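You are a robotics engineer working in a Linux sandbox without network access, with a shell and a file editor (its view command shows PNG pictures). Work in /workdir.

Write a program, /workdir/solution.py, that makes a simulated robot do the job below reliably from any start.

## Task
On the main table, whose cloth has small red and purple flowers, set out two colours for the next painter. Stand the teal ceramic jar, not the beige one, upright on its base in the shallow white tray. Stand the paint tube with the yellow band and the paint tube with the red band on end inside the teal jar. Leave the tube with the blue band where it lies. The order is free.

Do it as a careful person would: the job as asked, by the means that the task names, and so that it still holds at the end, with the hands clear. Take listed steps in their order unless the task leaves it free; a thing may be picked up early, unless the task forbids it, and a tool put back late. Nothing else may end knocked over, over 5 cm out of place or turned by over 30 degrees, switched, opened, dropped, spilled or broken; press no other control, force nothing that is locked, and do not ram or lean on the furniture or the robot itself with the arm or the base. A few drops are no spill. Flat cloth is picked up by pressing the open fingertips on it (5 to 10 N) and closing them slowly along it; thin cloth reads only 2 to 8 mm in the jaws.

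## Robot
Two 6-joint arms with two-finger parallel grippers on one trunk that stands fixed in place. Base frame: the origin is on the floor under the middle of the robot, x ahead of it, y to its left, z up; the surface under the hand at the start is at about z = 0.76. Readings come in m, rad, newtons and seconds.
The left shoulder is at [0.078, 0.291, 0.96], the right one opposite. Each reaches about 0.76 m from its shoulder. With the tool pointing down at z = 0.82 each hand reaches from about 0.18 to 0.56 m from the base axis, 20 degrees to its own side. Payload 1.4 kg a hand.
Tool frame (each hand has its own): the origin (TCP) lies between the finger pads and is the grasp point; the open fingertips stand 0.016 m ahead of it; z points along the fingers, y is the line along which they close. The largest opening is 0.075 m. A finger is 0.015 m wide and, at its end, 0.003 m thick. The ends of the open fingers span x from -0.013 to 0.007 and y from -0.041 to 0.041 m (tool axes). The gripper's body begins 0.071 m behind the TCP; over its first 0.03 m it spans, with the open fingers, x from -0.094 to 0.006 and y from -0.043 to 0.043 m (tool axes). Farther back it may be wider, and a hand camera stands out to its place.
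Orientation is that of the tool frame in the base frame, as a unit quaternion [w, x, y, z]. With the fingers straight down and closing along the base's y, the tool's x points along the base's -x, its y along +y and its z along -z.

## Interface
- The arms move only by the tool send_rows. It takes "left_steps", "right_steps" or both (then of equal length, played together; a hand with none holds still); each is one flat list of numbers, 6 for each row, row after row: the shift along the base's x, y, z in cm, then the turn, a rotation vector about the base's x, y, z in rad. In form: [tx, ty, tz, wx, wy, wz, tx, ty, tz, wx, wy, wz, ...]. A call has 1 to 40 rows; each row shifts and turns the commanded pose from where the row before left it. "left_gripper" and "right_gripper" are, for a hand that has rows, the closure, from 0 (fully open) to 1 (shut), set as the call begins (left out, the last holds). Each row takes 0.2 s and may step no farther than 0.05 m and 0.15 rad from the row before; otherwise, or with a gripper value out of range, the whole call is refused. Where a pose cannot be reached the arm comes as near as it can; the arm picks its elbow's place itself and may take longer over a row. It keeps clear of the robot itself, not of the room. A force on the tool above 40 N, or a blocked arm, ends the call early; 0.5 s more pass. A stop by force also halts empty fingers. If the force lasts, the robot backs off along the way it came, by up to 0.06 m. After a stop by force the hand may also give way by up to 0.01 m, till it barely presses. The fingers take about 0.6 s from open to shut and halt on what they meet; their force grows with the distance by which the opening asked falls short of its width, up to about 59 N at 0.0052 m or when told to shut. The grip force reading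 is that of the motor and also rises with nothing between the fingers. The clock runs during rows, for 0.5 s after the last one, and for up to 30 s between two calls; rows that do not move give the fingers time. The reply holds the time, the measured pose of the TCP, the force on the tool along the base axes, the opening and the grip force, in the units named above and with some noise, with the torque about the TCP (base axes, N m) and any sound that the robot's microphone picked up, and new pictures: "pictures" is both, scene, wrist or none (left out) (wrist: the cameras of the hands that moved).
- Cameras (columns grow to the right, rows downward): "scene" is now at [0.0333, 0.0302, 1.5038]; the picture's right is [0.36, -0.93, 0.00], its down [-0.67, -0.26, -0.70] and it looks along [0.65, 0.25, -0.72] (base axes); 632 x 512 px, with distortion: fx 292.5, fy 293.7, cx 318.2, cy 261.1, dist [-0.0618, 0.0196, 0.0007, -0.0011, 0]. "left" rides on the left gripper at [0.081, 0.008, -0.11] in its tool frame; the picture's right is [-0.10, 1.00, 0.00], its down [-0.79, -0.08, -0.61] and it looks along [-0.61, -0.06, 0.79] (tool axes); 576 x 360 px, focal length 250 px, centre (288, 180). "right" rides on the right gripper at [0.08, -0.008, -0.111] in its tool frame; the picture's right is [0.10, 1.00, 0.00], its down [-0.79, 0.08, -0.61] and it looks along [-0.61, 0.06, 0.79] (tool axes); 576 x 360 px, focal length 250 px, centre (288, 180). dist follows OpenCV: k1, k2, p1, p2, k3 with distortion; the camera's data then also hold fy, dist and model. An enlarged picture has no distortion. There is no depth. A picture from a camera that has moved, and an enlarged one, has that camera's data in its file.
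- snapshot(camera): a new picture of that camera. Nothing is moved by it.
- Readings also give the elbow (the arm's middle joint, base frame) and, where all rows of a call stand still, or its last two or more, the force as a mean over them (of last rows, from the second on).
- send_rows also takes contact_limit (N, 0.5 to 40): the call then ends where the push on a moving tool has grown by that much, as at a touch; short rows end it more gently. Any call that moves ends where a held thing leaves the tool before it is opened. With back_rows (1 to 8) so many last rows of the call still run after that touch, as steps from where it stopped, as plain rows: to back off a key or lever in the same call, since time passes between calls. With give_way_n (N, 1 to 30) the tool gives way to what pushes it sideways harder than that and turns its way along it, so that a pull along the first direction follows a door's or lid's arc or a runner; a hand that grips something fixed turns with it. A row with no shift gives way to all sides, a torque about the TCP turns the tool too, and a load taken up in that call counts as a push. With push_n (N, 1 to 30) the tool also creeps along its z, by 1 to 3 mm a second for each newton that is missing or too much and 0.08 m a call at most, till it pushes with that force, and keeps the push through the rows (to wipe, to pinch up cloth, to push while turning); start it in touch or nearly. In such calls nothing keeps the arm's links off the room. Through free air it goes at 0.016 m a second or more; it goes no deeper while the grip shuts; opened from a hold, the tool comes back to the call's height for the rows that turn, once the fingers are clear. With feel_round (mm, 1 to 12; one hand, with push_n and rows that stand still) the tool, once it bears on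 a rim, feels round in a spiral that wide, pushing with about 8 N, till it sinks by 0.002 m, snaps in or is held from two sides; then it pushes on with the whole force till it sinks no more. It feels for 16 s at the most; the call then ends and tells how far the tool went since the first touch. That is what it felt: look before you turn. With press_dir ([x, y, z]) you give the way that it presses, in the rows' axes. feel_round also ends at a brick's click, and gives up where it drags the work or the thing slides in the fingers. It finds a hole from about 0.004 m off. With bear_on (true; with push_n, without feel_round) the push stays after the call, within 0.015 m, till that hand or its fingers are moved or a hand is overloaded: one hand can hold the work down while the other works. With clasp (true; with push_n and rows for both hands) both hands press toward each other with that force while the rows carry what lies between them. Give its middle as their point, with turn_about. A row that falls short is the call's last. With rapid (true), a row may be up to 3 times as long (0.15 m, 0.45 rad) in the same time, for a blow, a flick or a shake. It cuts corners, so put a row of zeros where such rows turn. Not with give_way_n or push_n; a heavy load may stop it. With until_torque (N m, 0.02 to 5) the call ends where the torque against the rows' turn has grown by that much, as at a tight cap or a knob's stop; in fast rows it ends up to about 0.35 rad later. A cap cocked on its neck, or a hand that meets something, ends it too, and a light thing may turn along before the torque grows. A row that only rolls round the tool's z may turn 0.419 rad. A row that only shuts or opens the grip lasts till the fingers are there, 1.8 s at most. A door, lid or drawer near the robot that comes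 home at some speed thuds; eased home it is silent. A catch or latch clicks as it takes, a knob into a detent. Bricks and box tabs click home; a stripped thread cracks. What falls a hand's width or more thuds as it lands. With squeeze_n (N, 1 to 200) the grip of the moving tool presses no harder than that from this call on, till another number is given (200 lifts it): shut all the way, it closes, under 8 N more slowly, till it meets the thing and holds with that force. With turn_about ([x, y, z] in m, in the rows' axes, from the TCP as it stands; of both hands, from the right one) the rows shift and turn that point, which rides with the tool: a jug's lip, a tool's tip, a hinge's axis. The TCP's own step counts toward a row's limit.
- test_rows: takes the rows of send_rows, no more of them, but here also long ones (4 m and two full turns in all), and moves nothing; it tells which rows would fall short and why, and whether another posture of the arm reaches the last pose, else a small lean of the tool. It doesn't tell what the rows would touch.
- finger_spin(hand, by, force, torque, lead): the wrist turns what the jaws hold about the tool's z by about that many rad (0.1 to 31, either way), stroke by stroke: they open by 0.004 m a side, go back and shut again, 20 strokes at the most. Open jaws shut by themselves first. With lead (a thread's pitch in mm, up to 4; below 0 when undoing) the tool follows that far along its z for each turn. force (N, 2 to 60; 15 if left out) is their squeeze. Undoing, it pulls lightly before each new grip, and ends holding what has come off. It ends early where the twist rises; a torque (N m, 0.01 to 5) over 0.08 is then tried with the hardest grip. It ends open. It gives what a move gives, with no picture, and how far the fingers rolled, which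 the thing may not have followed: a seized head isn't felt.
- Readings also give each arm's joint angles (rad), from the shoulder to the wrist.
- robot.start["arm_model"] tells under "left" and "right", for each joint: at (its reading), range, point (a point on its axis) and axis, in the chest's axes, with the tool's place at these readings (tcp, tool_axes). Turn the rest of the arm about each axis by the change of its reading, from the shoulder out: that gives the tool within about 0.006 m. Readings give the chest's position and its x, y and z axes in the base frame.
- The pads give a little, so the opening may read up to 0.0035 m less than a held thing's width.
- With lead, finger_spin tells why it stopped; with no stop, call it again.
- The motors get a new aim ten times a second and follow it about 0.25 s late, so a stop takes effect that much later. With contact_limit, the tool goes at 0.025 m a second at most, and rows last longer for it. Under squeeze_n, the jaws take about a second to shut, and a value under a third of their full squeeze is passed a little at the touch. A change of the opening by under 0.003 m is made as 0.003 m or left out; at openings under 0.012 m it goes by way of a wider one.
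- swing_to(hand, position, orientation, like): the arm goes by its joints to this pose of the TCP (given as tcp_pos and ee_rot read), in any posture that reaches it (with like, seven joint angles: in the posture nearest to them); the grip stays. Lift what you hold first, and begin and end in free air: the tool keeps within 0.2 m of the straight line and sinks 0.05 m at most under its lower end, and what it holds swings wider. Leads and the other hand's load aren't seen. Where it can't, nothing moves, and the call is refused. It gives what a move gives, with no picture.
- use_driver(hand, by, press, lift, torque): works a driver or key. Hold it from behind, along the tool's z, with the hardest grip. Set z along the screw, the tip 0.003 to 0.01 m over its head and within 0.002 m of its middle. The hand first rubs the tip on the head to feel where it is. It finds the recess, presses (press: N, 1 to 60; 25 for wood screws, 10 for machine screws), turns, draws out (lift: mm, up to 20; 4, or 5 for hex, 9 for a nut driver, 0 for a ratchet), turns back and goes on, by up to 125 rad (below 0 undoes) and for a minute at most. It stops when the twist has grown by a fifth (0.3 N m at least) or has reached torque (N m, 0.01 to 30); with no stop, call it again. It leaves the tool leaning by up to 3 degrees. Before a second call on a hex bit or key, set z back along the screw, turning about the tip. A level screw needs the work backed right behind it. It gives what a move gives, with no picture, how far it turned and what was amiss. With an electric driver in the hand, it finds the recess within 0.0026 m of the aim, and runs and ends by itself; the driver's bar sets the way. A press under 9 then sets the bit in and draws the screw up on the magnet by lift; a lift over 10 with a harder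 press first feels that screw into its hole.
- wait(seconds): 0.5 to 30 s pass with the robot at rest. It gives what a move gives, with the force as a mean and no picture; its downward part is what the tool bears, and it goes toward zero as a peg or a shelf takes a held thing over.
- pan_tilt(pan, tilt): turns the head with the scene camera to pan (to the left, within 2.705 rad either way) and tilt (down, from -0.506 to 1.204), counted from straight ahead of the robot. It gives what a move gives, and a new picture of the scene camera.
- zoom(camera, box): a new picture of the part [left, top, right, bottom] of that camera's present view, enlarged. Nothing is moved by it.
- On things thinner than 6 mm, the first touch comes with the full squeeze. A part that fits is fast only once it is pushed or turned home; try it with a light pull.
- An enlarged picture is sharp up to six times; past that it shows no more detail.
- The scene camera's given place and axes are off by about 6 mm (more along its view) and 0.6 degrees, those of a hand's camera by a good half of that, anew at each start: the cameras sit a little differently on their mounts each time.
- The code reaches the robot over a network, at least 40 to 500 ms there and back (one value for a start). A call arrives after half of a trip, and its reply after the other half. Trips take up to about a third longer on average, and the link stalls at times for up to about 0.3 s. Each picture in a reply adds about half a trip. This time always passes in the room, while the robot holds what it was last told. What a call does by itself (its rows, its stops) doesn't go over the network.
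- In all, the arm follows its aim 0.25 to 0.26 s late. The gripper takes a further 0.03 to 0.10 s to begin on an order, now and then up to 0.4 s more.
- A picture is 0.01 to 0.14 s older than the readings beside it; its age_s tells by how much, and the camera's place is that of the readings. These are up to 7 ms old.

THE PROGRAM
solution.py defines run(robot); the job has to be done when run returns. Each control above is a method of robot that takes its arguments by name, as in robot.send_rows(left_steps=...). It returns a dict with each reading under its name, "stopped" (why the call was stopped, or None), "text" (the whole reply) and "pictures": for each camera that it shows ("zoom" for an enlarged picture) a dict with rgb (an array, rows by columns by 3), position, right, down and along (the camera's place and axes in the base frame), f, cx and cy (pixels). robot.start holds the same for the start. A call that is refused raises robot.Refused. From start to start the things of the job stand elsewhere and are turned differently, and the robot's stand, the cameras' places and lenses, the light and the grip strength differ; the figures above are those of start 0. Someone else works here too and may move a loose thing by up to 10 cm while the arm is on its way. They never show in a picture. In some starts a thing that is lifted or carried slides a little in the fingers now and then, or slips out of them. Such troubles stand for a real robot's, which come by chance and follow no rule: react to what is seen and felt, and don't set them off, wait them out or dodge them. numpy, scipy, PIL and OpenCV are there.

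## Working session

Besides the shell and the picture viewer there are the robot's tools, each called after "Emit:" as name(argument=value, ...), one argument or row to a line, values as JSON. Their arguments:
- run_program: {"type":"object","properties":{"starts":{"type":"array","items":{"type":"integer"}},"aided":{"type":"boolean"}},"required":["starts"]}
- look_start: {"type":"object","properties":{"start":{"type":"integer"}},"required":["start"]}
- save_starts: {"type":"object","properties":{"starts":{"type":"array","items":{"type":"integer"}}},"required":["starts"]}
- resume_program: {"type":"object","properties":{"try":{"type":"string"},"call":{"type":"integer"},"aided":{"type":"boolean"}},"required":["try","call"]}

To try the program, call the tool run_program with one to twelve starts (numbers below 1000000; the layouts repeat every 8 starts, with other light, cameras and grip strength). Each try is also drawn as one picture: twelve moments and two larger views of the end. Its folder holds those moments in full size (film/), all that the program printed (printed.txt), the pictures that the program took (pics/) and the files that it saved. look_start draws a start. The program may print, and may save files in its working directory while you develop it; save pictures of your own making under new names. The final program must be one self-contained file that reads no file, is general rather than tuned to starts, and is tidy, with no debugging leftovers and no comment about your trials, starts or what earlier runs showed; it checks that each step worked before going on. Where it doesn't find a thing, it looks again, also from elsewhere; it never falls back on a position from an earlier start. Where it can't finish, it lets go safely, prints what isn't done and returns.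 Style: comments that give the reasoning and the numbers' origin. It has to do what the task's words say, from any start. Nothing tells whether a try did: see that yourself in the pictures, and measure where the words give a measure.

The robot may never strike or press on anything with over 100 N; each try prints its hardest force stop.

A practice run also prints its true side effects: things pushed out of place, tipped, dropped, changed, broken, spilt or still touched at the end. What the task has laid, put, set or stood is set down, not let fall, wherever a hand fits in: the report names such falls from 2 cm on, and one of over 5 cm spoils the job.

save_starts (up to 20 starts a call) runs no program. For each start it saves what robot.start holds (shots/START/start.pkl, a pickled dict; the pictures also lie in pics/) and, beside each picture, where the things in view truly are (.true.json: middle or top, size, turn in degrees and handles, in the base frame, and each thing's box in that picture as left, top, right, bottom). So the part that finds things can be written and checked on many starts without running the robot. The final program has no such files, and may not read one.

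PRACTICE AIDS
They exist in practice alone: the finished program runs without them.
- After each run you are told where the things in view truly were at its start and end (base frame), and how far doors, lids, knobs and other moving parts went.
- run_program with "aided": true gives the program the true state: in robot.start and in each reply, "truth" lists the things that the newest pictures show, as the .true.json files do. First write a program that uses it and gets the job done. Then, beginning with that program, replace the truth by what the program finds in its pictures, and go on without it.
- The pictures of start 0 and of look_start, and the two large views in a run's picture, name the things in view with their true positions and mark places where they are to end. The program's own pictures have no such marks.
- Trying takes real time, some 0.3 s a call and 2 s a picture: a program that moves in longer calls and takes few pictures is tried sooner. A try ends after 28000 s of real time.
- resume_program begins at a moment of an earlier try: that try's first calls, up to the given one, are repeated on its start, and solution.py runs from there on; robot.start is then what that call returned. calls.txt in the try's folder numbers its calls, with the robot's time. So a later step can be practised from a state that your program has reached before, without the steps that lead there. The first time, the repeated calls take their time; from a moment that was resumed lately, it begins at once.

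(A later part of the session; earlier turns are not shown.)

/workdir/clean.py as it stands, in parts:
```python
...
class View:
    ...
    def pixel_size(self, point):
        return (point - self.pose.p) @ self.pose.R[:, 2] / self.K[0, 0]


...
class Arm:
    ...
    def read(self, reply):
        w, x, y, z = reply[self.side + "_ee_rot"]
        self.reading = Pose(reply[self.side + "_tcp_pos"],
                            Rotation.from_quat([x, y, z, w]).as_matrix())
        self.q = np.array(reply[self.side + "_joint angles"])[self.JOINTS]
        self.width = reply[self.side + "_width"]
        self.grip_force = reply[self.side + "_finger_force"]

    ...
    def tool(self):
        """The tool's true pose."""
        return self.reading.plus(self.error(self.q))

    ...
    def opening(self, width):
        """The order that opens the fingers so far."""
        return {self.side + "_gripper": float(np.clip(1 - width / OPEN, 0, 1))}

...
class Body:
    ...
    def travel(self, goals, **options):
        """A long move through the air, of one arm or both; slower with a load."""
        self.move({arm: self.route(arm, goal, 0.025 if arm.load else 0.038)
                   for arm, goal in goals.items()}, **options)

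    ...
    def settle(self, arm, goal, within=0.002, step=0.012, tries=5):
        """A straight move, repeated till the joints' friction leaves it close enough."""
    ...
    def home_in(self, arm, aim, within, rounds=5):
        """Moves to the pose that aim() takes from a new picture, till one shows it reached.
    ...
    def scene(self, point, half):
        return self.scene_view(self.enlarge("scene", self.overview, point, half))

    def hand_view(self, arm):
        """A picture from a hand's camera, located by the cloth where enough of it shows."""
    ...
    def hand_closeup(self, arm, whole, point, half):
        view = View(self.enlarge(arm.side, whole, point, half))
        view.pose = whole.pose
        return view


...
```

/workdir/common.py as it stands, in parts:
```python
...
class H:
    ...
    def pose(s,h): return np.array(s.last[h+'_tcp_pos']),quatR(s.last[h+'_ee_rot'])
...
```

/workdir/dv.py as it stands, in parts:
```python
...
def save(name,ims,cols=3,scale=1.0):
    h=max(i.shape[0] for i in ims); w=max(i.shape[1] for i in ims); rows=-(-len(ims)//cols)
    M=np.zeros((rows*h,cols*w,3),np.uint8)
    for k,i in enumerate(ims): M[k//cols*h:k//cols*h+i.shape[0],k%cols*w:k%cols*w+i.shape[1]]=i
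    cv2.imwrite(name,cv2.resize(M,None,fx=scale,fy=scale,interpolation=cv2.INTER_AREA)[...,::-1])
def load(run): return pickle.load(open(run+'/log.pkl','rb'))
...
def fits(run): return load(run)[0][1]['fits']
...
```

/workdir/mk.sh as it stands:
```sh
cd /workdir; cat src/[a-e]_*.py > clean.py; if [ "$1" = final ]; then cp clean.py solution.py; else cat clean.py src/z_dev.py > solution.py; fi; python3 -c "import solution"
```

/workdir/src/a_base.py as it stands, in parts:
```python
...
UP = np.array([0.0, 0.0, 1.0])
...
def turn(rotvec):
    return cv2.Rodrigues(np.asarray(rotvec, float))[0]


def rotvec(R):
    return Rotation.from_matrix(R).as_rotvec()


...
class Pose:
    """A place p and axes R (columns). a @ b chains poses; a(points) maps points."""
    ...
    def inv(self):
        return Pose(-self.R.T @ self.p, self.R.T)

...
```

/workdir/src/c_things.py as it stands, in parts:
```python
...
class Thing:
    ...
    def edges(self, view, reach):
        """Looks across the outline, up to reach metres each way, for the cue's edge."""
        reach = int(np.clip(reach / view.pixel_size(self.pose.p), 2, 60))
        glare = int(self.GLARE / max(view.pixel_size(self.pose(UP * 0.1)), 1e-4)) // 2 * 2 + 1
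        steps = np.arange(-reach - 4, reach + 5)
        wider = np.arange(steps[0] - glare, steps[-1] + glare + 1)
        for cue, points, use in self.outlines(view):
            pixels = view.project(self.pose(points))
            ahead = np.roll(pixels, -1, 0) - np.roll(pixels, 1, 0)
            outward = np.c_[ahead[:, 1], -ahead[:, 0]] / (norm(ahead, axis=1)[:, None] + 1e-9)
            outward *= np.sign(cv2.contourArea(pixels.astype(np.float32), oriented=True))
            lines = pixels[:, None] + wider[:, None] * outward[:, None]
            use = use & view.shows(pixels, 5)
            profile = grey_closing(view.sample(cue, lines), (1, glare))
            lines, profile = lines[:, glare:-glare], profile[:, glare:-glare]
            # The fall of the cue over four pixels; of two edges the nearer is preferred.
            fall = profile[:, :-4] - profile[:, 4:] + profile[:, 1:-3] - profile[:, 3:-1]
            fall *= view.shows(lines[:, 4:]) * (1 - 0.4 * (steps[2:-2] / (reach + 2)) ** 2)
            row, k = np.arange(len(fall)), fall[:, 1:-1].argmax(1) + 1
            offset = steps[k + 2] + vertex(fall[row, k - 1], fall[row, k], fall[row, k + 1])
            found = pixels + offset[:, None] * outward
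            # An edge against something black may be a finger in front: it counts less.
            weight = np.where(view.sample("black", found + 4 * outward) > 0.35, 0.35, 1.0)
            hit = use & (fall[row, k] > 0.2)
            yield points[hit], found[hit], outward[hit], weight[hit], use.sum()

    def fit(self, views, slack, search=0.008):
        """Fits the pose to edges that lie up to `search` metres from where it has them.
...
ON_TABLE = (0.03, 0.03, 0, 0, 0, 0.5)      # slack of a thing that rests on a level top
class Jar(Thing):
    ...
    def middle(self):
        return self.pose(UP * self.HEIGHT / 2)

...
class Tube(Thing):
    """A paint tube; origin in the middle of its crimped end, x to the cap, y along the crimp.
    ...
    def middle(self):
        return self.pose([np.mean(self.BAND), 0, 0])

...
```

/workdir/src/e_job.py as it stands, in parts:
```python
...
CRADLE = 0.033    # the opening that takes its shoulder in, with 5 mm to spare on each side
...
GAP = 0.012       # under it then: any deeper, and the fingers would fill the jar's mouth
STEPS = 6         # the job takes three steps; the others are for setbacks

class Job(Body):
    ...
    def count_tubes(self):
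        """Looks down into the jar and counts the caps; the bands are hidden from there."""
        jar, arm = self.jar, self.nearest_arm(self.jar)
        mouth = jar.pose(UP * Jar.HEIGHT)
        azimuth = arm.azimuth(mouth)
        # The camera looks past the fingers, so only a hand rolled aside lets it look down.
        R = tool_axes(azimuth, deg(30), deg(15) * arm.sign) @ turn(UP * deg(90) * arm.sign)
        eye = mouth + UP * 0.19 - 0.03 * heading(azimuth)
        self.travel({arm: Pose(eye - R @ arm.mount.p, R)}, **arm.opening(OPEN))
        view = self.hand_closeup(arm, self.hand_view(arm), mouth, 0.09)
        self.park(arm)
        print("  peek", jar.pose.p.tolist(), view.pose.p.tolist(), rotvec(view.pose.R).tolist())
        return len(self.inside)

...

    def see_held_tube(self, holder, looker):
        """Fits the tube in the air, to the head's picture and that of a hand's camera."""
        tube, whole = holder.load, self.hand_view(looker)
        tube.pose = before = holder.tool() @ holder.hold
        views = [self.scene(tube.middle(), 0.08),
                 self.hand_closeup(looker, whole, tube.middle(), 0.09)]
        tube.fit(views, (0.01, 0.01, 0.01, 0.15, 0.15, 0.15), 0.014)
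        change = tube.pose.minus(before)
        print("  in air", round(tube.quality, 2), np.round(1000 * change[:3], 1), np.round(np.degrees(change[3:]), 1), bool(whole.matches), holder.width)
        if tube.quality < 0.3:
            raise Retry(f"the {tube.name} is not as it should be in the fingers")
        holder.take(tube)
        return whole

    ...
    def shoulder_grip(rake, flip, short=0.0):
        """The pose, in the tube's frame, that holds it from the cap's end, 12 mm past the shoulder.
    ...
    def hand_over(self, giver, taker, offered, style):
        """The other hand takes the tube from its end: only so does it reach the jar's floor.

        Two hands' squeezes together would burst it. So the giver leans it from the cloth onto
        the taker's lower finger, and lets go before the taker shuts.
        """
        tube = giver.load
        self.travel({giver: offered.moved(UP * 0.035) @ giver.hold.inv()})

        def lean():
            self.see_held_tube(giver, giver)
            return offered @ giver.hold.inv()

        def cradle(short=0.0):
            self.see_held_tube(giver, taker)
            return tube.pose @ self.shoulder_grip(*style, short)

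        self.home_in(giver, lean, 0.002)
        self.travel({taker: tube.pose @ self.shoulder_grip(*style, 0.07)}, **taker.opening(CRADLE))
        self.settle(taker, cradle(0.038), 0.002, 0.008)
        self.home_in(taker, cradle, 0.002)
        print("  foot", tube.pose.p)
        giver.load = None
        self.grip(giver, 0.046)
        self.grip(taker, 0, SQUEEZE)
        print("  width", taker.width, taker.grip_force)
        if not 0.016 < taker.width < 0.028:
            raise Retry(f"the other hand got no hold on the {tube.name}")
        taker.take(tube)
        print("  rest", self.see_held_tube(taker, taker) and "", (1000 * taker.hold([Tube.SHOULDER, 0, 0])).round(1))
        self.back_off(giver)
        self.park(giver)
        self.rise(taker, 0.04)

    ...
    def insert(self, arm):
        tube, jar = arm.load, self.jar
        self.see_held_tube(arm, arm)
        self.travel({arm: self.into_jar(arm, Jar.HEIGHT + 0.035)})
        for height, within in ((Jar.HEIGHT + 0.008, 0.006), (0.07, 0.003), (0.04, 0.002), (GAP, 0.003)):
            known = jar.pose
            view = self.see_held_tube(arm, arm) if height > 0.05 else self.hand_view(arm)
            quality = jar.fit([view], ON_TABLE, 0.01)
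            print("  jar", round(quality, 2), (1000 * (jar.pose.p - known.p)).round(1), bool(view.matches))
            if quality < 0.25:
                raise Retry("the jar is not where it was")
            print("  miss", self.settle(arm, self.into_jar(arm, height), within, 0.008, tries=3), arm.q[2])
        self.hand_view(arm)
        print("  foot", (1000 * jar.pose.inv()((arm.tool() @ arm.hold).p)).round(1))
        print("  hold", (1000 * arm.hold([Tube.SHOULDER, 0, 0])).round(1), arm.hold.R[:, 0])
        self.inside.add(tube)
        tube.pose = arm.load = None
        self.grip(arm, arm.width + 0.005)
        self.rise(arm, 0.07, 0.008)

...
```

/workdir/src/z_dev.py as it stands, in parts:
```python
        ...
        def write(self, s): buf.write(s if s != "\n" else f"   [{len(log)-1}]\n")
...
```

```bash
cd /workdir && python3 - <<'E'
import re
p='src/c_things.py'; s=open(p).read()
s=s.replace("""        reach = int(np.clip(reach / view.pixel_size(self.pose.p), 2, 60))
        glare = int(self.GLARE / max(view.pixel_size(self.pose(UP * 0.1)), 1e-4)) // 2 * 2 + 1
""","""        size = max(view.pixel_size(self.pose.p), 1e-4)
        # Highlights mislead only a wide search; closing them blurs the edge for a fine one.
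        glare = int(self.GLARE / size) // 2 * 2 + 1 if reach > 0.003 else 1
        reach = int(np.clip(reach / size, 2, 60))
""")
open(p,'w').write(s)
p='src/e_job.py'; s=open(p).read()
s=s.replace('''    def see_held_tube(self, holder, looker):
        """Fits the tube in the air, to the head's picture and that of a hand's camera."""
        tube, whole = holder.load, self.hand_view(looker)
        tube.pose = before = holder.tool() @ holder.hold
        views = [self.scene(tube.middle(), 0.08),
                 self.hand_closeup(looker, whole, tube.middle(), 0.09)]
''','''    def see_held_tube(self, holder):
        """Fits the tube in the air, to the pictures of the head and of the hand that holds it."""
        tube, whole = holder.load, self.hand_view(holder)
        tube.pose = before = holder.tool() @ holder.hold
        views = [self.scene(tube.middle(), 0.08),
                 self.hand_closeup(holder, whole, tube.middle(), 0.09)]
''')
s=s.replace('''        def lean():
            self.see_held_tube(giver, giver)
            return offered @ giver.hold.inv()

        def cradle(short=0.0):
            self.see_held_tube(giver, taker)
            return tube.pose @ self.shoulder_grip(*style, short)

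        self.home_in(giver, lean, 0.002)
        self.travel({taker: tube.pose @ self.shoulder_grip(*style, 0.07)}, **taker.opening(CRADLE))
''','''        self.see_held_tube(giver)
        for _ in range(4):
            self.settle(giver, offered @ giver.hold.inv(), 0.0015, 0.008, tries=3)
            self.see_held_tube(giver)
            print("  foot", (1000 * (tube.pose.p - offered.p)).round(1))
            if tube.pose.p[2] - offered.p[2] < 0.0015:
                break
            offered = Pose([*tube.pose.p[:2], offered.p[2] - 0.0005], tube.pose.R)
        leaning = tube.pose

        def cradle(short=0.0):
            # The giver hides the band from this side; the cap shows a shift, but no turn.
            tube.pose, whole = leaning, self.hand_view(taker)
            tube.fit([self.hand_closeup(taker, whole, tube.pose([Tube.SHOULDER, 0, 0]), 0.06)],
                     (0.002, 0.002, 0.002, 0, 0, 0), 0.006)
            print("  cap", round(tube.quality, 2), (1000 * (tube.pose.p - leaning.p)).round(1), bool(whole.matches))
            return tube.pose @ self.shoulder_grip(*style, short)

        self.travel({taker: leaning @ self.shoulder_grip(*style, 0.07)}, **taker.opening(CRADLE))
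''')
s=s.replace('''        print("  foot", tube.pose.p)
        giver.load''','''        giver.load''')
s=s.replace("self.see_held_tube(taker, taker)","self.see_held_tube(taker)").replace("self.see_held_tube(arm, arm)","self.see_held_tube(arm)")
s=s.replace("STEPS = 6 ","STEPS = 9 ")
s=s.replace('''        print("  peek", jar.pose.p.tolist(), view.pose.p.tolist(), rotvec(view.pose.R).tolist())
''','''        jar.fit([view], ON_TABLE, 0.01)
        print("  peek", jar.quality)
''')
open(p,'w').write(s)
E
bash mk.sh
```

```text
(no output)
```

Emit:
run_program(
  starts=[8,9,10,11,12,14],
)

```text
start 8: the program ran to its end; ended at 645 s after 435 calls; force stops 0; side effects: table tube broken; table tube is still touched; picture: runs/047_start8/film.png
truly, at the start (base frame, m): brush jar middle [0.78, 0.16, 0.825], turned 90.0 degrees; white paint tray top [0.58, 0.16, 0.763], turned 90.0 degrees; lemon yellow paint tube middle [0.518, -0.05, 0.771], turned -174.0 degrees; brush jar top [0.78, 0.16, 0.764], turned 90.0 degrees; cadmium red paint tube middle [0.518, -0.1, 0.771], turned 178.0 degrees; ultramarine paint tube middle [0.518, -0.15, 0.771], turned 170.0 degrees; paint tray middle [0.58, 0.16, 0.772], turned 90.0 degrees; drawing pencil middle [0.52, -0.34, 0.764], turned 110.0 degrees
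truly, at the end (base frame, m): brush jar middle [0.607, 0.228, 0.829], turned 92.0 degrees; white paint tray top [0.582, 0.169, 0.763], turned 91.0 degrees; lemon yellow paint tube middle [0.609, 0.168, 0.889], turned 46.0 degrees; cadmium red paint tube middle [0.518, -0.1, 0.771], turned 178.0 degrees; paint tray middle [0.582, 0.169, 0.772], turned 91.0 degrees; silk flower sprig middle [0.72, -0.05, 0.78], turned 100.0 degrees; brush jar middle [0.926, 0.135, 0.825], turned 90.0 degrees; ultramarine paint tube middle [0.518, -0.15, 0.771], turned 170.0 degrees; drawing pencil middle [0.52, -0.34, 0.764], turned 110.0 degrees; paper sign middle [0.54, -0.64, 0.76], its own corners [[0.658, -0.501, 0.76], [0.448, -0.483, 0.76], [0.422, -0.779, 0.76], [0.632, -0.797, 0.76]], 100% lying open
Setback: the hand does not get to its place   [116]
Setback: the hand does not get to its place   [179]
Setback: a move ended early (stopped in row 32 (right hand): the held thing left the tool; the commanded pose is now the measured one)   [185]
Setback: the hand does not get to its place   [255]
Setback: the hand does not get to its place   [317]
Setback: the yellow tube is not as it should be in the fingers   [385]
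Setback: the jar is not where it was   [411]
Setback: the jar is not where it was   [435]
Not done   [435]

start 9: the program ran to its end; ended at 455 s after 266 calls; force stops 0; side effects: none; picture: runs/047_start9/film.png
truly, at the start (base frame, m): brush jar middle [0.78, 0.21, 0.825], turned 90.0 degrees; white paint tray top [0.58, 0.21, 0.763], turned 90.0 degrees; lemon yellow paint tube middle [0.518, 0.0, 0.771], turned -174.0 degrees; brush jar top [0.78, 0.21, 0.764], turned 90.0 degrees; cadmium red paint tube middle [0.518, -0.05, 0.771], turned 178.0 degrees; ultramarine paint tube middle [0.518, -0.1, 0.771], turned 170.0 degrees; paint tray middle [0.58, 0.21, 0.772], turned 90.0 degrees; drawing pencil middle [0.52, -0.29, 0.764], turned 110.0 degrees; silk flower sprig middle [0.72, 0.0, 0.78], turned 100.0 degrees
truly, at the end (base frame, m): brush jar middle [0.584, 0.211, 0.829], turned 78.0 degrees; lemon yellow paint tube middle [0.584, 0.221, 0.812], turned 88.0 degrees; cadmium red paint tube middle [0.584, 0.205, 0.817], turned 89.0 degrees; paper sign middle [0.54, -0.59, 0.76], its own corners [[0.658, -0.451, 0.76], [0.448, -0.433, 0.76], [0.422, -0.729, 0.76], [0.632, -0.747, 0.76]], 100% lying open; drawing pencil middle [0.52, -0.29, 0.764], turned 110.0 degrees
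Done: the teal jar stands in the tray, with both tubes in it.   [265]

start 10: the program ran to its end; ended at 472 s after 244 calls; force stops 0; side effects: none; picture: runs/047_start10/film.png
truly, at the start (base frame, m): brush jar middle [0.78, 0.16, 0.825], turned 90.0 degrees; white paint tray top [0.58, 0.16, 0.763], turned 90.0 degrees; lemon yellow paint tube middle [0.518, -0.05, 0.771], turned -174.0 degrees; cadmium red paint tube middle [0.518, -0.1, 0.771], turned 178.0 degrees; ultramarine paint tube middle [0.518, -0.15, 0.771], turned 170.0 degrees; paint tray middle [0.58, 0.16, 0.772], turned 90.0 degrees; drawing pencil middle [0.52, -0.34, 0.764], turned 110.0 degrees
truly, at the end (base frame, m): brush jar middle [0.578, 0.159, 0.829], turned 77.0 degrees; lemon yellow paint tube middle [0.58, 0.169, 0.812], turned 82.0 degrees; cadmium red paint tube middle [0.577, 0.153, 0.817], turned 79.0 degrees; drawing pencil middle [0.52, -0.34, 0.764], turned 110.0 degrees; paper sign middle [0.54, -0.64, 0.76], its own corners [[0.658, -0.501, 0.76], [0.448, -0.483, 0.76], [0.422, -0.779, 0.76], [0.632, -0.797, 0.76]], 100% lying open
Done: the teal jar stands in the tray, with both tubes in it.   [243]

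start 11: the program ran to its end; ended at 354 s after 250 calls; force stops 0; side effects: none; picture: runs/047_start11/film.png
truly, at the start (base frame, m): brush jar middle [0.78, 0.16, 0.825], turned 90.0 degrees; white paint tray top [0.58, 0.16, 0.763], turned 90.0 degrees; lemon yellow paint tube middle [0.518, -0.05, 0.771], turned -174.0 degrees; brush jar top [0.78, 0.16, 0.764], turned 90.0 degrees; cadmium red paint tube middle [0.518, -0.1, 0.771], turned 178.0 degrees; ultramarine paint tube middle [0.518, -0.15, 0.771], turned 170.0 degrees; paint tray middle [0.58, 0.16, 0.772], turned 90.0 degrees; drawing pencil middle [0.52, -0.34, 0.764], turned 110.0 degrees
truly, at the end (base frame, m): brush jar middle [0.585, 0.159, 0.829], turned 80.0 degrees; white paint tray top [0.58, 0.16, 0.763], turned 90.0 degrees; lemon yellow paint tube middle [0.587, 0.17, 0.812], turned 93.0 degrees; cadmium red paint tube middle [0.587, 0.154, 0.818], turned 68.0 degrees; drawing pencil middle [0.52, -0.34, 0.764], turned 110.0 degrees; paper sign middle [0.54, -0.64, 0.76], its own corners [[0.658, -0.501, 0.76], [0.448, -0.483, 0.76], [0.422, -0.779, 0.76], [0.632, -0.797, 0.76]], 100% lying open
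Done: the teal jar stands in the tray, with both tubes in it.   [249]

start 12: the program ran to its end; ended at 420 s after 239 calls; force stops 0; side effects: none; picture: runs/047_start12/film.png
truly, at the start (base frame, m): brush jar middle [0.78, 0.16, 0.825], turned 90.0 degrees; white paint tray top [0.58, 0.16, 0.763], turned 90.0 degrees; lemon yellow paint tube middle [0.518, -0.05, 0.771], turned -174.0 degrees; brush jar top [0.78, 0.16, 0.764], turned 90.0 degrees; cadmium red paint tube middle [0.518, -0.1, 0.771], turned 178.0 degrees; ultramarine paint tube middle [0.518, -0.15, 0.771], turned 170.0 degrees; paint tray middle [0.58, 0.16, 0.772], turned 90.0 degrees; drawing pencil middle [0.52, -0.34, 0.764], turned 110.0 degrees
truly, at the end (base frame, m): brush jar middle [0.589, 0.159, 0.829], turned 85.0 degrees; white paint tray top [0.58, 0.16, 0.763], turned 90.0 degrees; lemon yellow paint tube middle [0.599, 0.168, 0.813], turned 85.0 degrees; cadmium red paint tube middle [0.588, 0.153, 0.818], turned 80.0 degrees; drawing pencil middle [0.52, -0.34, 0.764], turned 110.0 degrees; paper sign middle [0.54, -0.64, 0.76], its own corners [[0.658, -0.501, 0.76], [0.448, -0.483, 0.76], [0.422, -0.779, 0.76], [0.632, -0.797, 0.76]], 100% lying open
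Done: the teal jar stands in the tray, with both tubes in it.   [238]

start 14: the program ran to its end; ended at 402 s after 258 calls; force stops 0; side effects: table tube broken; picture: runs/047_start14/film.png
truly, at the start (base frame, m): brush jar middle [0.78, 0.16, 0.825], turned 90.0 degrees; white paint tray top [0.58, 0.16, 0.763], turned 90.0 degrees; lemon yellow paint tube middle [0.518, -0.05, 0.771], turned -174.0 degrees; cadmium red paint tube middle [0.518, -0.1, 0.771], turned 178.0 degrees; ultramarine paint tube middle [0.518, -0.149, 0.771], turned 170.0 degrees; drawing pencil middle [0.52, -0.34, 0.764], turned 110.0 degrees; paint tray middle [0.58, 0.16, 0.772], turned 90.0 degrees
truly, at the end (base frame, m): brush jar middle [0.59, 0.158, 0.829], turned 85.0 degrees; white paint tray top [0.58, 0.16, 0.763], turned 90.0 degrees; lemon yellow paint tube middle [0.591, 0.167, 0.812], turned 86.0 degrees; cadmium red paint tube middle [0.589, 0.153, 0.817], turned 86.0 degrees; drawing pencil middle [0.52, -0.34, 0.764], turned 110.0 degrees; paper sign middle [0.54, -0.64, 0.76], its own corners [[0.658, -0.501, 0.76], [0.449, -0.483, 0.76], [0.423, -0.779, 0.76], [0.632, -0.797, 0.76]], 100% lying open
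Setback: a move ended early (stopped in row 19 (right hand): the held thing left the tool; the commanded pose is now the measured one)   [66]
Done: the teal jar stands in the tray, with both tubes in it.   [257]
```

```bash
cd /workdir && ls runs | tail -7 && grep -v -E "route|survey" runs/047_start8/out.txt | cut -c1-150 | head -150
```

```text
046_start6
047_start10
047_start11
047_start12
047_start14
047_start8
047_start9
  mount left [-2.4  0.7  2. ]   [15]
  mount right [-4.  -5.3  2. ]   [15]
  scene [0.06 0.06] 1.0 4   [15]
  tilt 68.0 0.0142   [21]
  jar seen 0.94 [ 4.9 -4.9 10.6] False 1.508   [23]
  tilt 66.0 0.0161   [23]
  jar seen 0.86 [-3.9 -1.8  0. ] False 0.606   [25]
  tilt 66.0 0.0161   [25]
  jar seen 0.91 [-0.6 -1.6 -0.9] False 0.569   [27]
  miss [ -1.7   4.2 -29.7]   [27]
  jar seen 1.0 [1.  0.1 1.5] False 0.607   [31]
  miss [-4.4 -0.1 -0.7]   [31]
  width 0.0067 58.8   [32]
  held 1.0 [  2.   6.  -1.  41. -28.  -0.] 0.0064   [36]
  head 0.73 [-7. -3. -0. -9. 18. -0.] [0.7619 0.1716 0.8184] [-0.0217 -0.0423  0.9989]   [37]
  held 0.99 [  4.  -1.  -1.   0. -16.   0.] 0.0061   [41]
  head 0.73 [ 1. -3.  1. -9.  2. -0.] [0.5946 0.1582 0.8223] [-0.0288  0.0162  0.9995]   [42]
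  tray 0.86 [0.588  0.1621 0.76  ]   [42]
  down [  3.  -1.   4.  -5. -16.  -6.]   [45]
  style right [12.  0.] (False, 0.044)   [53]
  tube seen 0.97 [0.  0.3 0. ] True   [56]
  tube seen 0.99 [ 0.3 -0.  -0. ] True   [59]
  off [ 1.7 -1.1 28.6]   [59]
  tube seen 0.86 [0.2 0.  0. ] True   [62]
  off [ 0.5 -0.1  0.2]   [62]
  width 0.0262 7.0   [63]
  hands 1 0.028233752342557403   [65]
  offer [25. 28.] 1 0.0 0.42 -0.04   [65]
  in air 0.78 [3.2 1.8 0.6] [-1.8 -2.   2.6] True 0.0262   [69]
  in air 0.77 [0.4 0.  0.1] [-0.8  0.1  0.5] True 0.0262   [75]
  foot [-1.5  1.1 -0.2]   [75]
  cap 0.71 [-0.7 -6.7 -2.2] True   [78]
  cap 0.62 [-0.9 -5.7 -2.5] True   [81]
  off [-23.9  21.9  17.4]   [81]
  cap 0.7 [-1.1 -2.7 -1. ] True   [88]
  off [ 4.  -4.8 -5.5]   [88]
  cap 0.69 [-1.  -2.9 -1.2] True   [95]
  off [ 4.   0.  -2.2]   [95]
  cap 0.67 [-0.9 -3.1 -1.4] True   [102]
  off [ 5.2  0.9 -1.6]   [102]
  cap 0.69 [-0.8 -3.  -1.5] True   [109]
  off [ 3.8 -1.1 -1.6]   [109]
  cap 0.68 [-0.8 -3.2 -1.7] True   [116]
Setback: the hand does not get to its place   [116]
  recover left None 0.033 [0.369  0.0128 0.8041]   [117]
  recover right yellow tube 0.0262 [ 0.3841 -0.009   0.7994]   [117]
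  hands 1 0.03698171637500065   [127]
  offer [25. 28.] 1 0.0 0.42 -0.04   [127]
  in air 0.78 [-0.3 -1.5  1.8] [-1.2 -1.9 -1.1] True 0.0262   [132]
  in air 0.78 [1.2 0.4 1. ] [-1.2 -0.8  1. ] True 0.0262   [138]
  foot [ 0.4  2.5 -0. ]   [138]
  cap 0.6 [ 0.  -8.1 -3.3] True   [141]
  cap 0.7 [-0.4 -4.6 -1.5] True   [148]
  off [-21.   18.3  12.5]   [148]
  cap 0.74 [-0.7 -2.7 -0.6] True   [151]
  off [ 4.6 -1.2 -0.8]   [151]
  cap 0.73 [-0.7 -2.8 -0.8] True   [158]
  off [ 3.4 -2.4 -2.5]   [158]
  cap 0.71 [-0.6 -2.9 -0.9] True   [165]
  off [ 3.2 -0.7 -3.3]   [165]
  cap 0.73 [-0.3 -2.8 -0.9] True   [172]
  off [ 3.7 -0.7 -1.7]   [172]
  cap 0.7 [-0.4 -3.  -1. ] True   [179]
Setback: the hand does not get to its place   [179]
  recover left None 0.033 [0.3718 0.0147 0.8047]   [180]
  recover right yellow tube 0.0262 [ 0.3861 -0.0083  0.7992]   [180]
  stopped stopped in row 32 (right hand): the held thing left the tool; the commanded pose is now the measured one   [185]
Setback: a move ended early (stopped in row 32 (right hand): the held thing left the tool; the commanded pose is now the measured one)   [185]
  recover left None 0.033 [0.2523 0.4696 0.9964]   [186]
  recover right yellow tube 0.0 [ 0.3084 -0.4361  0.9908]   [186]
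  style right [12.  0.] (False, 0.044)   [192]
  tube seen 0.6 [0.9 0.3 0. ] True   [195]
  tube seen 0.58 [0.3 0.3 0. ] True   [199]
  off [ 3.1  1.6 24.9]   [199]
  tube seen 0.57 [0.  0.3 0. ] True   [202]
  off [0.3 0.8 0.3]   [202]
  width 0.0237 9.6   [203]
  hands 1 0.028460199468814076   [204]
  offer [25. 28.] 1 0.0 0.42 -0.04   [204]
  in air 0.54 [ 4.   2.4 -7.4] [-1.4  5.8  4.9] True 0.0237   [208]
  in air 0.62 [-0.4 -3.5  3.5] [-2.5 -5.  -3. ] True 0.0237   [214]
  foot [-0.6 -4.5  0.8]   [214]
  cap 0.62 [-3.5 -7.   1.3] True   [217]
  cap 0.65 [-3.8 -4.4  3.1] True   [224]
  off [-20.8  22.4   6.7]   [224]
  cap 0.72 [-4.2 -2.3  4.2] True   [227]
  off [ 2.8 -1.1 -2.7]   [227]
  cap 0.72 [-4.3 -2.1  4.4] True   [234]
  off [ 2.7 -2.3 -5.4]   [234]
  cap 0.75 [-4.4 -2.1  4.5] True   [241]
  off [ 3.9 -0.8 -5. ]   [241]
  cap 0.72 [-4.4 -2.1  4.6] True   [248]
  off [ 4.3 -1.  -2.2]   [248]
  cap 0.72 [-4.5 -2.2  4.8] True   [255]
Setback: the hand does not get to its place   [255]
  recover left None 0.033 [0.3661 0.013  0.8047]   [256]
  recover right yellow tube 0.0237 [ 0.3793 -0.0097  0.8022]   [256]
  hands 1 0.035181796643130016   [266]
  offer [25. 28.] 1 0.0 0.42 -0.04   [266]
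  in air 0.59 [-2.  -4.2 -2.2] [ 5.4 -4.4 -5.7] True 0.0237   [271]
  in air 0.59 [-1.1  0.2  0.8] [ 1.9 -0.9 -1.3] True 0.0237   [276]
  foot [ 0.6 -0.8 -0.1]   [276]
  cap 0.57 [0.8 6.4 3.7] True   [279]
  cap 0.57 [1.1 5.9 3.4] True   [282]
  off [-23.6  23.7  18.1]   [282]
  cap 0.49 [-2.1 -3.4  1.2] True   [289]
  off [ 7.3  8.7 -2.2]   [289]
  cap 0.51 [ 0.3 -5.2  0.1] True   [296]
  off [ 2.3  2.6 -4.3]   [296]
  cap 0.47 [ 0.4 -5.9  0.9] True   [303]
  off [ 4.1 -0.9 -3.1]   [303]
  cap 0.44 [ 0.3 -5.7  1. ] True   [310]
  off [ 4.  -0.9 -2.9]   [310]
  cap 0.46 [ 0.3 -5.6  1. ] True   [317]
Setback: the hand does not get to its place   [317]
  recover left None 0.033 [0.3735 0.0086 0.8078]   [318]
  recover right yellow tube 0.0237 [ 0.3867 -0.0066  0.8039]   [318]
  hands 1 0.030867124913098832   [329]
  offer [25. 28.] 1 0.0 0.42 -0.04   [329]
  in air 0.56 [-1.7  1.3 -3.3] [1.8 4.6 0.5] True 0.0234   [334]
  in air 0.57 [-0.9  1.   1.5] [ 1.9 -0.9 -0.1] True 0.0234   [338]
  foot [-1.4  1.   0.3]   [338]
  cap 0.52 [ 0.9  2.2 -1.2] True   [341]
  cap 0.57 [ 0.5  1.5 -1.7] True   [345]
  off [-22.   22.   18.2]   [345]
  cap 0.44 [-0.1 -3.  -2. ] True   [352]
  off [ 5.1  5.2 -2. ]   [352]
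  cap 0.45 [-0.  -2.9 -1.6] True   [359]
  off [ 3.5 -0.7 -3.1]   [359]
  cap 0.43 [-0.1 -2.7 -1.5] True   [366]
  off [ 2.5 -0.8 -2.6]   [366]
  cap 0.44 [-0.2 -2.6 -1.3] True   [373]
  off [ 2.1 -0.2 -2.2]   [373]
  cap 0.45 [ 0.1 -2.3 -1. ] True   [380]
  width 0.0218 9.9   [382]
  in air 0.15 [  6.4 -14.   36.9] [-25.3 -13.6  -0. ] True 0.0218   [385]
Setback: the yellow tube is not as it should be in the fingers   [385]
  recover left yellow tube 0.0218 [0.3748 0.0078 0.8169]   [386]
  recover right None 0.0454 [ 0.3834 -0.0032  0.8036]   [386]
  in air 0.33 [-5.2 18.1 -1.7] [ 12.3  -2.8 -23.6] False 0.0218   [399]
  in air 0.38 [-3.   5.8 -5.9] [ 0.9  9.4 22.7] True 0.0218   [403]
  jar 0.7 [-0.3 -0.7  0. ] True   [403]
  miss 0.0030997814308276906 0.808   [404]
  in air 0.36 [-1.8  0.3  0.1] [ 0.7  0.5 -3.1] True 0.0218   [407]
  jar 0.69 [-0.1  0.4  0. ] True   [407]
  miss 0.0028726227851566615 0.846   [410]
  jar 0.1 [ 3.8 -0.9  0. ] True   [411]
Setback: the jar is not where it was   [411]
  recover left yellow tube 0.0198 [0.5994 0.1539 0.9233]   [412]
  recover right None 0.0454 [ 0.2506 -0.4694  0.9981]   [412]
```

```bash
cd /workdir && grep -v -E "route" runs/047_start14/out.txt | cut -c1-170 | sed -n 18,110p
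```

```text
  head 0.73 [-10.  -1.   2.  -2.  18.   0.] [0.7504 0.167  0.8217] [-0.0331 -0.0263  0.9991]   [35]
  held 0.96 [  5.   2.  -4.  26. -27.   0.] 0.0046   [37]
  head 0.73 [-5. -1.  4.  9. 32.  0.] [0.5831 0.1674 0.8223] [-0.0077 -0.0362  0.9993]   [38]
  tray 0.76 [0.5788 0.1623 0.76  ]   [38]
  down [  1.   0.   3. -13.  -7.   6.]   [42]
  survey tea [590. 161. 828.] 10 0.67; whi [578. 162. 772.] 90 0.81; yel [512. -47. 769.] -175 0.97; red [512. -95. 769.] 178 0.99; blu [ 512. -144.  769.] 170 0.96;   [5
  style right [12.  0.] (False, 0.044)   [50]
  tube seen 0.99 [0.2 0.2 0. ] True   [53]
  tube seen 0.94 [0.3 0.  0. ] True   [57]
  off [-1.8  1.  24.3]   [57]
  tube seen 0.89 [ 0.2 -0.   0. ] True   [62]
  off [-0.3  0.8  1. ]   [62]
  width 0.027 6.1   [63]
  hands 1 0.028704163973870662   [65]
  offer [25. 28.] 1 0.0 0.42 -0.04   [65]
  stopped stopped in row 19 (right hand): the held thing left the tool; the commanded pose is now the measured one   [66]
Setback: a move ended early (stopped in row 19 (right hand): the held thing left the tool; the commanded pose is now the measured one)   [66]
  recover left None 0.0295 [0.2525 0.4692 0.9974]   [67]
  recover right yellow tube 0.0 [ 0.3851 -0.01    0.8285]   [67]
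  survey tea [590. 161. 828.] 16 0.68; whi [578. 162. 772.] 90 0.81; yel [399. -21. 769.] 138 0.94; red [512. -95. 769.] 178 0.99; blu [ 512. -144.  769.] 170 0.96;   [75
  style right [12.  0.] (False, 0.044)   [75]
  tube seen 0.87 [ 0.2 -0.  -0. ] True   [78]
  tube seen 0.83 [ 0.2 -0.2  0. ] True   [82]
  off [-0.5 -0.  27. ]   [82]
  tube seen 0.7 [ 0.1 -0.3  0. ] True   [86]
  off [-0.8  1.6 -0.7]   [86]
  width 0.0247 11.2   [87]
  hands 1 0.0278292501642233   [89]
  offer [25. 28.] 1 0.0 0.42 -0.04   [89]
  in air 0.71 [ 2.9  3.8 -1.5] [-1.8  2.1  4.8] True 0.0247   [93]
  in air 0.69 [ 1.4 -2.1  4.5] [-4.3 -4.7 -0.7] True 0.0247   [99]
  foot [ 0.1 -2.9  0.3]   [99]
  cap 0.72 [-1.8 -9.3 -0.9] True   [102]
  cap 0.69 [-2.5 -7.3  0.2] False   [109]
  off [-25.2  21.4  12.8]   [109]
  cap 0.74 [-2.7 -3.5  1.8] True   [112]
  off [-0.5 -4.3 -1.2]   [112]
  cap 0.72 [-2.9 -4.   1.8] True   [118]
  off [-1.4 -2.2  1.3]   [118]
  cap 0.72 [-2.8 -4.   1.9] True   [121]
  off [-0.9 -0.3 -0.9]   [121]
  width 0.0216 9.5   [123]
  in air 0.62 [-0.8 -0.1 -0.7] [-5.7  7.5 -2.2] True 0.0216   [126]
  rest  [ 1.8 -1.8  2.8]   [126]
  in air 0.79 [0.7 0.8 0.1] [ 1.8 -2.1 -0. ] True 0.0216   [132]
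  in air 0.74 [-4.6 11.7  0.2] [ 8.8  3.8 -1.8] True 0.0214   [137]
  jar 0.64 [-0.3 -0.7  0. ] True   [137]
  miss 0.003403208428079886 0.745   [138]
  in air 0.76 [-1.8  0.4 -0.1] [ 0.5  1.2 -1.8] True 0.0214   [141]
  jar 0.6 [0.2 0.3 0. ] True   [141]
  miss 0.0007924060330188332 0.777   [142]
  jar 0.59 [-0.4  0.2  0. ] True   [143]
  miss 0.0030033092912990153 0.916   [146]
  jar 0.6 [-1.3 -0.4  0. ] True   [147]
  miss 0.002837385381620202 1.026   [149]
  foot [ 10.4 -15.4  17.9]   [150]
  hold [-1.1 -2.2  1.7] [-0.4703 -0.1092 -0.8757]   [150]
  survey tea [590. 161. 828.] -37 0.70; whi [578. 162. 772.] 90 0.81; red [512. -95. 769.] 178 0.99; blu [ 512. -144.  769.] 170 0.96;   [157]
  peek 0.3380281690140845   [161]
  style right [12.  0.] (False, 0.044)   [161]
  tube seen 1.0 [ 0.2 -0.1  0. ] True   [164]
  tube seen 0.97 [ 0.4 -0.1 -0. ] True   [167]
  off [ 0.1 -0.  25.1]   [167]
  tube seen 0.96 [ 0.3  0.1 -0. ] True   [171]
  off [-0.5  0.3 -0.1]   [171]
  width 0.0242 4.7   [172]
  hands 1 0.027365758569203973   [174]
  offer [25. 28.] 1 0.0 0.42 -0.04   [174]
  in air 0.62 [ 5.6  1.5 -2.4] [-5.1  0.8  5. ] True 0.0239   [178]
  in air 0.61 [ 0.4 -0.3 -0.5] [-0.3 -0.3  0.1] True 0.0239   [183]
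  foot [-1.3  1.5 -1.1]   [183]
  cap 0.68 [ -2.6 -11.4  -0.9] True   [186]
  cap 0.67 [-3.3 -8.3  0.6] True   [190]
  off [-25.4  19.5  17.9]   [190]
  cap 0.78 [ 0.4 -7.3  2.1] True   [197]
  off [-5.5 -0.4 -5.5]   [197]
  cap 0.73 [-0.  -7.8  2. ] True   [203]
  off [-1.5 -2.3  0.8]   [203]
  cap 0.71 [-0.1 -8.   1.9] True   [206]
  off [-0.6 -1.8  1.5]   [206]
  cap 0.74 [ 1.1 -5.9  3.2] True   [213]
  off [-0.3 -1.4 -1.4]   [213]
  cap 0.73 [ 1.  -6.   3.2] True   [216]
  width 0.0217 10.6   [218]
  in air 0.6 [-4.5 -2.   0.4] [-9.1 10.  -1.8] True 0.0217   [221]
  rest  [ 2.1 -1.8  0.9]   [221]
  in air 0.72 [ 1.7  1.4 -0.5] [ 2.4 -2.4  0.5] True 0.0217   [227]
  in air 0.71 [-4.8 10.9 -1.7] [ 8.8  5.3 -1.5] True 0.0214   [232]
  jar 0.7 [ 2.3 -2.2  0. ] True   [232]
  miss 0.0025766961377049376 0.717   [233]
  in air 0.72 [-0.9  2.1 -0.6] [ 1.6  0.4 -2.2] True 0.0214   [236]
  jar 0.62 [-0.2  0.4  0. ] True   [236]
  miss 0.002334906092325744 0.74   [237]
```

```bash
cd /workdir && cat > solution.py <<'E'
def run(robot):
    pass
E
sed -n '60,70p' runs/047_start14/calls.txt | cut -c1-220
```

```text
60 108.4 s send_rows
61 108.5 s snapshot
62 108.8 s zoom
63 111.9 s send_rows
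64 114.6 s send_rows
65 116.0 s send_rows
66 121.2 s send_rows
67 122.8 s wait
68 124.4 s send_rows
69 126.1 s send_rows
70 128.9 s send_rows
```

Emit:
resume_program(
  try="047_start14",
  call=75,
)

```text
start 14: the program ran to its end; ended at 136 s after 0 calls; force stops 0; side effects: none; picture: runs/048_start14/film.png
truly, at the start (base frame, m): brush jar middle [0.78, 0.16, 0.825], turned 90.0 degrees; white paint tray top [0.58, 0.16, 0.763], turned 90.0 degrees; lemon yellow paint tube middle [0.518, -0.05, 0.771], turned -174.0 degrees; cadmium red paint tube middle [0.518, -0.1, 0.771], turned 178.0 degrees; ultramarine paint tube middle [0.518, -0.149, 0.771], turned 170.0 degrees; drawing pencil middle [0.52, -0.34, 0.764], turned 110.0 degrees; paint tray middle [0.58, 0.16, 0.772], turned 90.0 degrees
truly, at the end (base frame, m): brush jar middle [0.59, 0.158, 0.829], turned 85.0 degrees; white paint tray top [0.58, 0.16, 0.763], turned 90.0 degrees; lemon yellow paint tube middle [0.404, -0.028, 0.772], turned 137.0 degrees; brush jar top [0.59, 0.158, 0.768], turned 85.0 degrees; cadmium red paint tube middle [0.518, -0.1, 0.771], turned 178.0 degrees; drawing pencil middle [0.52, -0.34, 0.764], turned 110.0 degrees; paper sign middle [0.54, -0.64, 0.76], its own corners [[0.658, -0.501, 0.76], [0.449, -0.483, 0.76], [0.423, -0.779, 0.76], [0.632, -0.797, 0.76]], 100% lying open
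```

Emit:
resume_program(
  try="047_start14",
  call=157,
)

```text
start 14: the program ran to its end; ended at 252 s after 0 calls; force stops 0; side effects: none; picture: runs/049_start14/film.png
truly, at the start (base frame, m): brush jar middle [0.78, 0.16, 0.825], turned 90.0 degrees; white paint tray top [0.58, 0.16, 0.763], turned 90.0 degrees; lemon yellow paint tube middle [0.518, -0.05, 0.771], turned -174.0 degrees; cadmium red paint tube middle [0.518, -0.1, 0.771], turned 178.0 degrees; ultramarine paint tube middle [0.518, -0.149, 0.771], turned 170.0 degrees; drawing pencil middle [0.52, -0.34, 0.764], turned 110.0 degrees; paint tray middle [0.58, 0.16, 0.772], turned 90.0 degrees
truly, at the end (base frame, m): brush jar middle [0.59, 0.158, 0.829], turned 85.0 degrees; white paint tray top [0.58, 0.16, 0.763], turned 90.0 degrees; lemon yellow paint tube middle [0.374, -0.074, 0.764], turned 137.0 degrees; cadmium red paint tube middle [0.518, -0.1, 0.771], turned 178.0 degrees; drawing pencil middle [0.52, -0.34, 0.764], turned 110.0 degrees; paper sign middle [0.54, -0.64, 0.76], its own corners [[0.658, -0.501, 0.76], [0.449, -0.483, 0.76], [0.423, -0.779, 0.76], [0.632, -0.797, 0.76]], 100% lying open
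```

View /workdir/runs/049_start14/film.png

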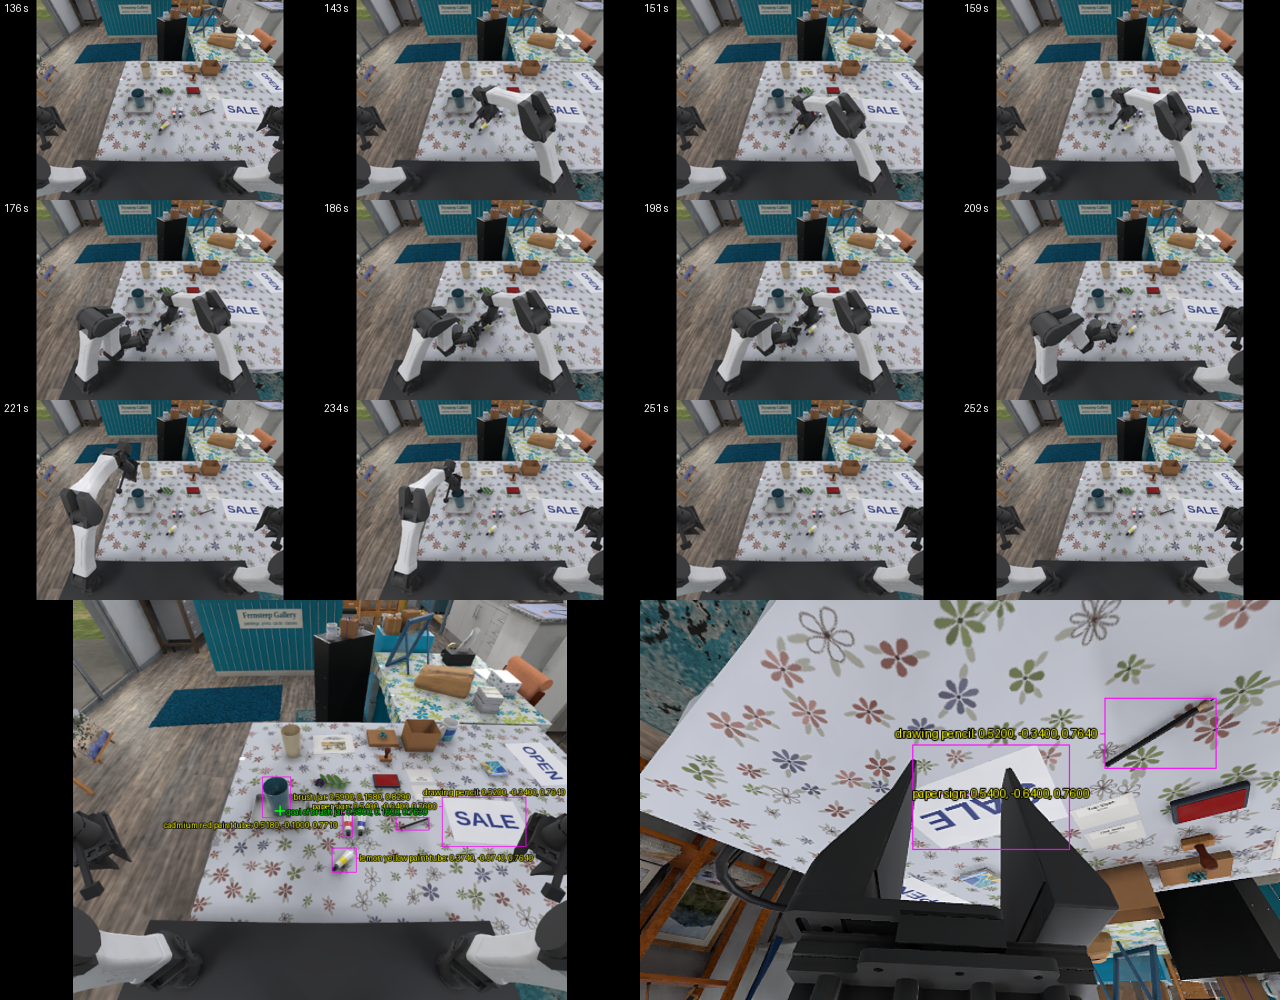

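```bash
cd /workdir && python3 - <<'E'
from dv import *
for run in ('runs/047_start14','runs/047_start8'):
    L=load(run)
    print(run)
    last=None
    for i,(n,kw,r) in enumerate(L):
        if 'left_width' not in r: continue
        cur=(round(r['left_width'],3),round(r['right_width'],3))
        f=(r['left_finger_force'],r['right_finger_force'])
        if cur!=last and min(cur)<0.03: print(i,n,r['left_width'],r['right_width'],f,{k:v for k,v in kw.items() if 'steps' not in k})
        last=cur
E
```

```text
runs/047_start14
30 send_rows 0.0059 0.075 (58.4, 0.1) {'squeeze_n': 200, 'left_gripper': 1.0}
36 send_rows 0.0046 0.075 (58.1, 0.2) {}
43 send_rows 0.0295 0.075 (0.0, 0.2) {'squeeze_n': 200, 'left_gripper': 0.6}
51 send_rows 0.0295 0.044 (0.1, 0.0) {'right_gripper': 0.41333333333333333}
63 send_rows 0.0295 0.027 (0.0, 6.1) {'squeeze_n': 8, 'right_gripper': 1.0}
66 send_rows 0.0295 0.0138 (0.0, 0.0) {}
67 wait 0.0295 0.0 (0.0, 15.8) {'seconds': 1.0}
68 send_rows 0.0346 0.0 (0.0, 16.2) {'squeeze_n': 200, 'left_gripper': 0.5333333333333332}
87 send_rows 0.0346 0.0247 (0.0, 11.2) {'squeeze_n': 8, 'right_gripper': 1.0}
123 send_rows 0.0216 0.0457 (9.5, 0.1) {'squeeze_n': 8, 'left_gripper': 1.0}
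133 send_rows 0.0214 0.0457 (8.3, 0.1) {}
151 send_rows 0.0264 0.0457 (0.0, 0.0) {'squeeze_n': 200, 'left_gripper': 0.6479999999999999}
172 send_rows 0.075 0.0242 (0.1, 4.7) {'squeeze_n': 8, 'right_gripper': 1.0}
184 send_rows 0.0326 0.0239 (0.0, 4.5) {'left_gripper': 0.5599999999999999}
218 send_rows 0.0217 0.0458 (10.6, 0.0) {'squeeze_n': 8, 'left_gripper': 1.0}
228 send_rows 0.0214 0.0458 (8.0, 0.1) {}
247 send_rows 0.0264 0.0458 (0.0, 0.1) {'squeeze_n': 200, 'left_gripper': 0.6479999999999999}
runs/047_start8
32 send_rows 0.0067 0.0749 (58.8, 0.0) {'squeeze_n': 200, 'left_gripper': 1.0}
34 send_rows 0.0064 0.0749 (59.3, 0.0) {}
63 send_rows 0.0298 0.0262 (0.0, 7.0) {'squeeze_n': 8, 'right_gripper': 1.0}
76 send_rows 0.033 0.0262 (0.0, 6.0) {'left_gripper': 0.5599999999999999}
185 send_rows 0.033 0.0016 (0.0, 0.0) {}
186 wait 0.033 0.0 (0.0, 44.9) {'seconds': 1.0}
203 send_rows 0.033 0.0237 (0.2, 9.6) {'squeeze_n': 8, 'right_gripper': 1.0}
319 send_rows 0.033 0.0234 (0.1, 8.3) {}
382 send_rows 0.0218 0.0454 (9.9, 0.0) {'squeeze_n': 8, 'left_gripper': 1.0}
408 send_rows 0.0198 0.0454 (4.8, 0.0) {}
```

```bash
cd /workdir && python3 - <<'E'
from dv import *
import re
for n in (8,9,10,11,12,14):
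    L=load(f'runs/047_start{n}')
    out=[]
    for i,(nm,kw,r) in enumerate(L):
        if kw.get('squeeze_n')==8:
            s='left' if 'left_gripper' in kw else 'right'
            out.append(f"{i}{s[0]} {r[s+'_width']*1000:.1f}/{r[s+'_finger_force']}")
        t=r.get('text','')
        for m in re.findall(r'[^\n]*(?:sound|heard|thud|click|crack)[^\n]*',t): out.append(f'[{i} {m[:80]}]')
    print(n,*out,sep='  ')
print(L[172][2]['text'][:900])
E
```

```text
8  63r 26.2/7.0  121r 26.2/5.7  184r 26.2/6.1  [185 heard: thud]  203r 23.7/9.6  260r 23.7/9.1  323r 23.4/8.4  382l 21.8/9.9  390l 21.8/9.5  415l 19.8/4.5
9  68r 26.4/8.0  95r 26.4/8.3  130l 21.7/9.1  183r 26.7/7.0  225l 22.3/5.5
10  67r 26.4/7.7  114l 22.3/7.1  164r 26.1/7.4  202l 22.6/5.6
11  72r 27.2/6.1  109l 21.4/9.0  171r 26.6/10.9  212l 22.1/10.6
12  75r 25.6/9.6  109l 22.3/8.1  160r 26.2/9.4  201l 22.1/8.9
14  63r 27.0/6.1  87r 24.7/11.2  123l 21.6/9.5  172r 24.2/4.7  218l 21.7/10.6
t: 282.9
left_tcp_pos: [0.2554, 0.4704, 0.9927]
left_ee_rot: [0.13, -0.328, 0.935, 0.042]
left_force: [2.2, 1.0, 1.6]
left_mean force: [2.31, 1.18, 1.28]
left_torque: [0.06, 0.0, -0.05]
left_width: 0.075
left_finger_force: 0.1
left_joint angles: [-0.721, -0.134, 0.0, 1.887, 1.114, 1.552, -0.045]
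left_elbow: [0.049, 0.2901, 1.2221]
right_tcp_pos: [0.51, -0.0997, 0.778]
right_ee_rot: [0.093, -0.014, 0.996, 0.009]
right_force: [1.3, 1.0, 2.2]
right_mean force: [0.21, -0.42, 0.82]
right_torque: [-0.03, 0.03, 0.02]
right_width: 0.0242
right_finger_force: 4.7
right_joint angles: [0.405, 1.042, 0.0, 1.056, 0.866, 1.625, 0.372]
right_elbow: [0.2879, -0.202, 1.093]
right joints allow a turn about the tool's z of: [1.571, -2.443]
chest position: [-0.0001, -0.0, 0.9601]
chest axes: [[1.0, 0.0, 0.0], [0.0, 1.0, 0.0], [0.0, 0.0, 1.0]]
head pan, tilt: [-0.002, 0.901]
```

```bash
cd /workdir && python3 - <<'E'
from dv import *
ims=[]
for run,calls in (('runs/047_start14',(171,178,183)),('runs/047_start14',(86,93,99)),('runs/047_start12',(159,166,170))):
    F=[f for f in fits(run) if 'tube' in f['name']]
    for c in calls:
        f=min(F,key=lambda f:abs(f['call']-c)); print(f['call'],f['by'],round(f['q'],2))
        ims.append(f['views'][-1][0])
save('m.png',ims,3,0.75)
E
```

```text
171 aim 0.96
178 see_held_tube 0.62
183 see_held_tube 0.61
86 aim 0.7
93 see_held_tube 0.71
99 see_held_tube 0.69
159 aim 0.87
166 see_held_tube 0.77
172 see_held_tube 0.8
```

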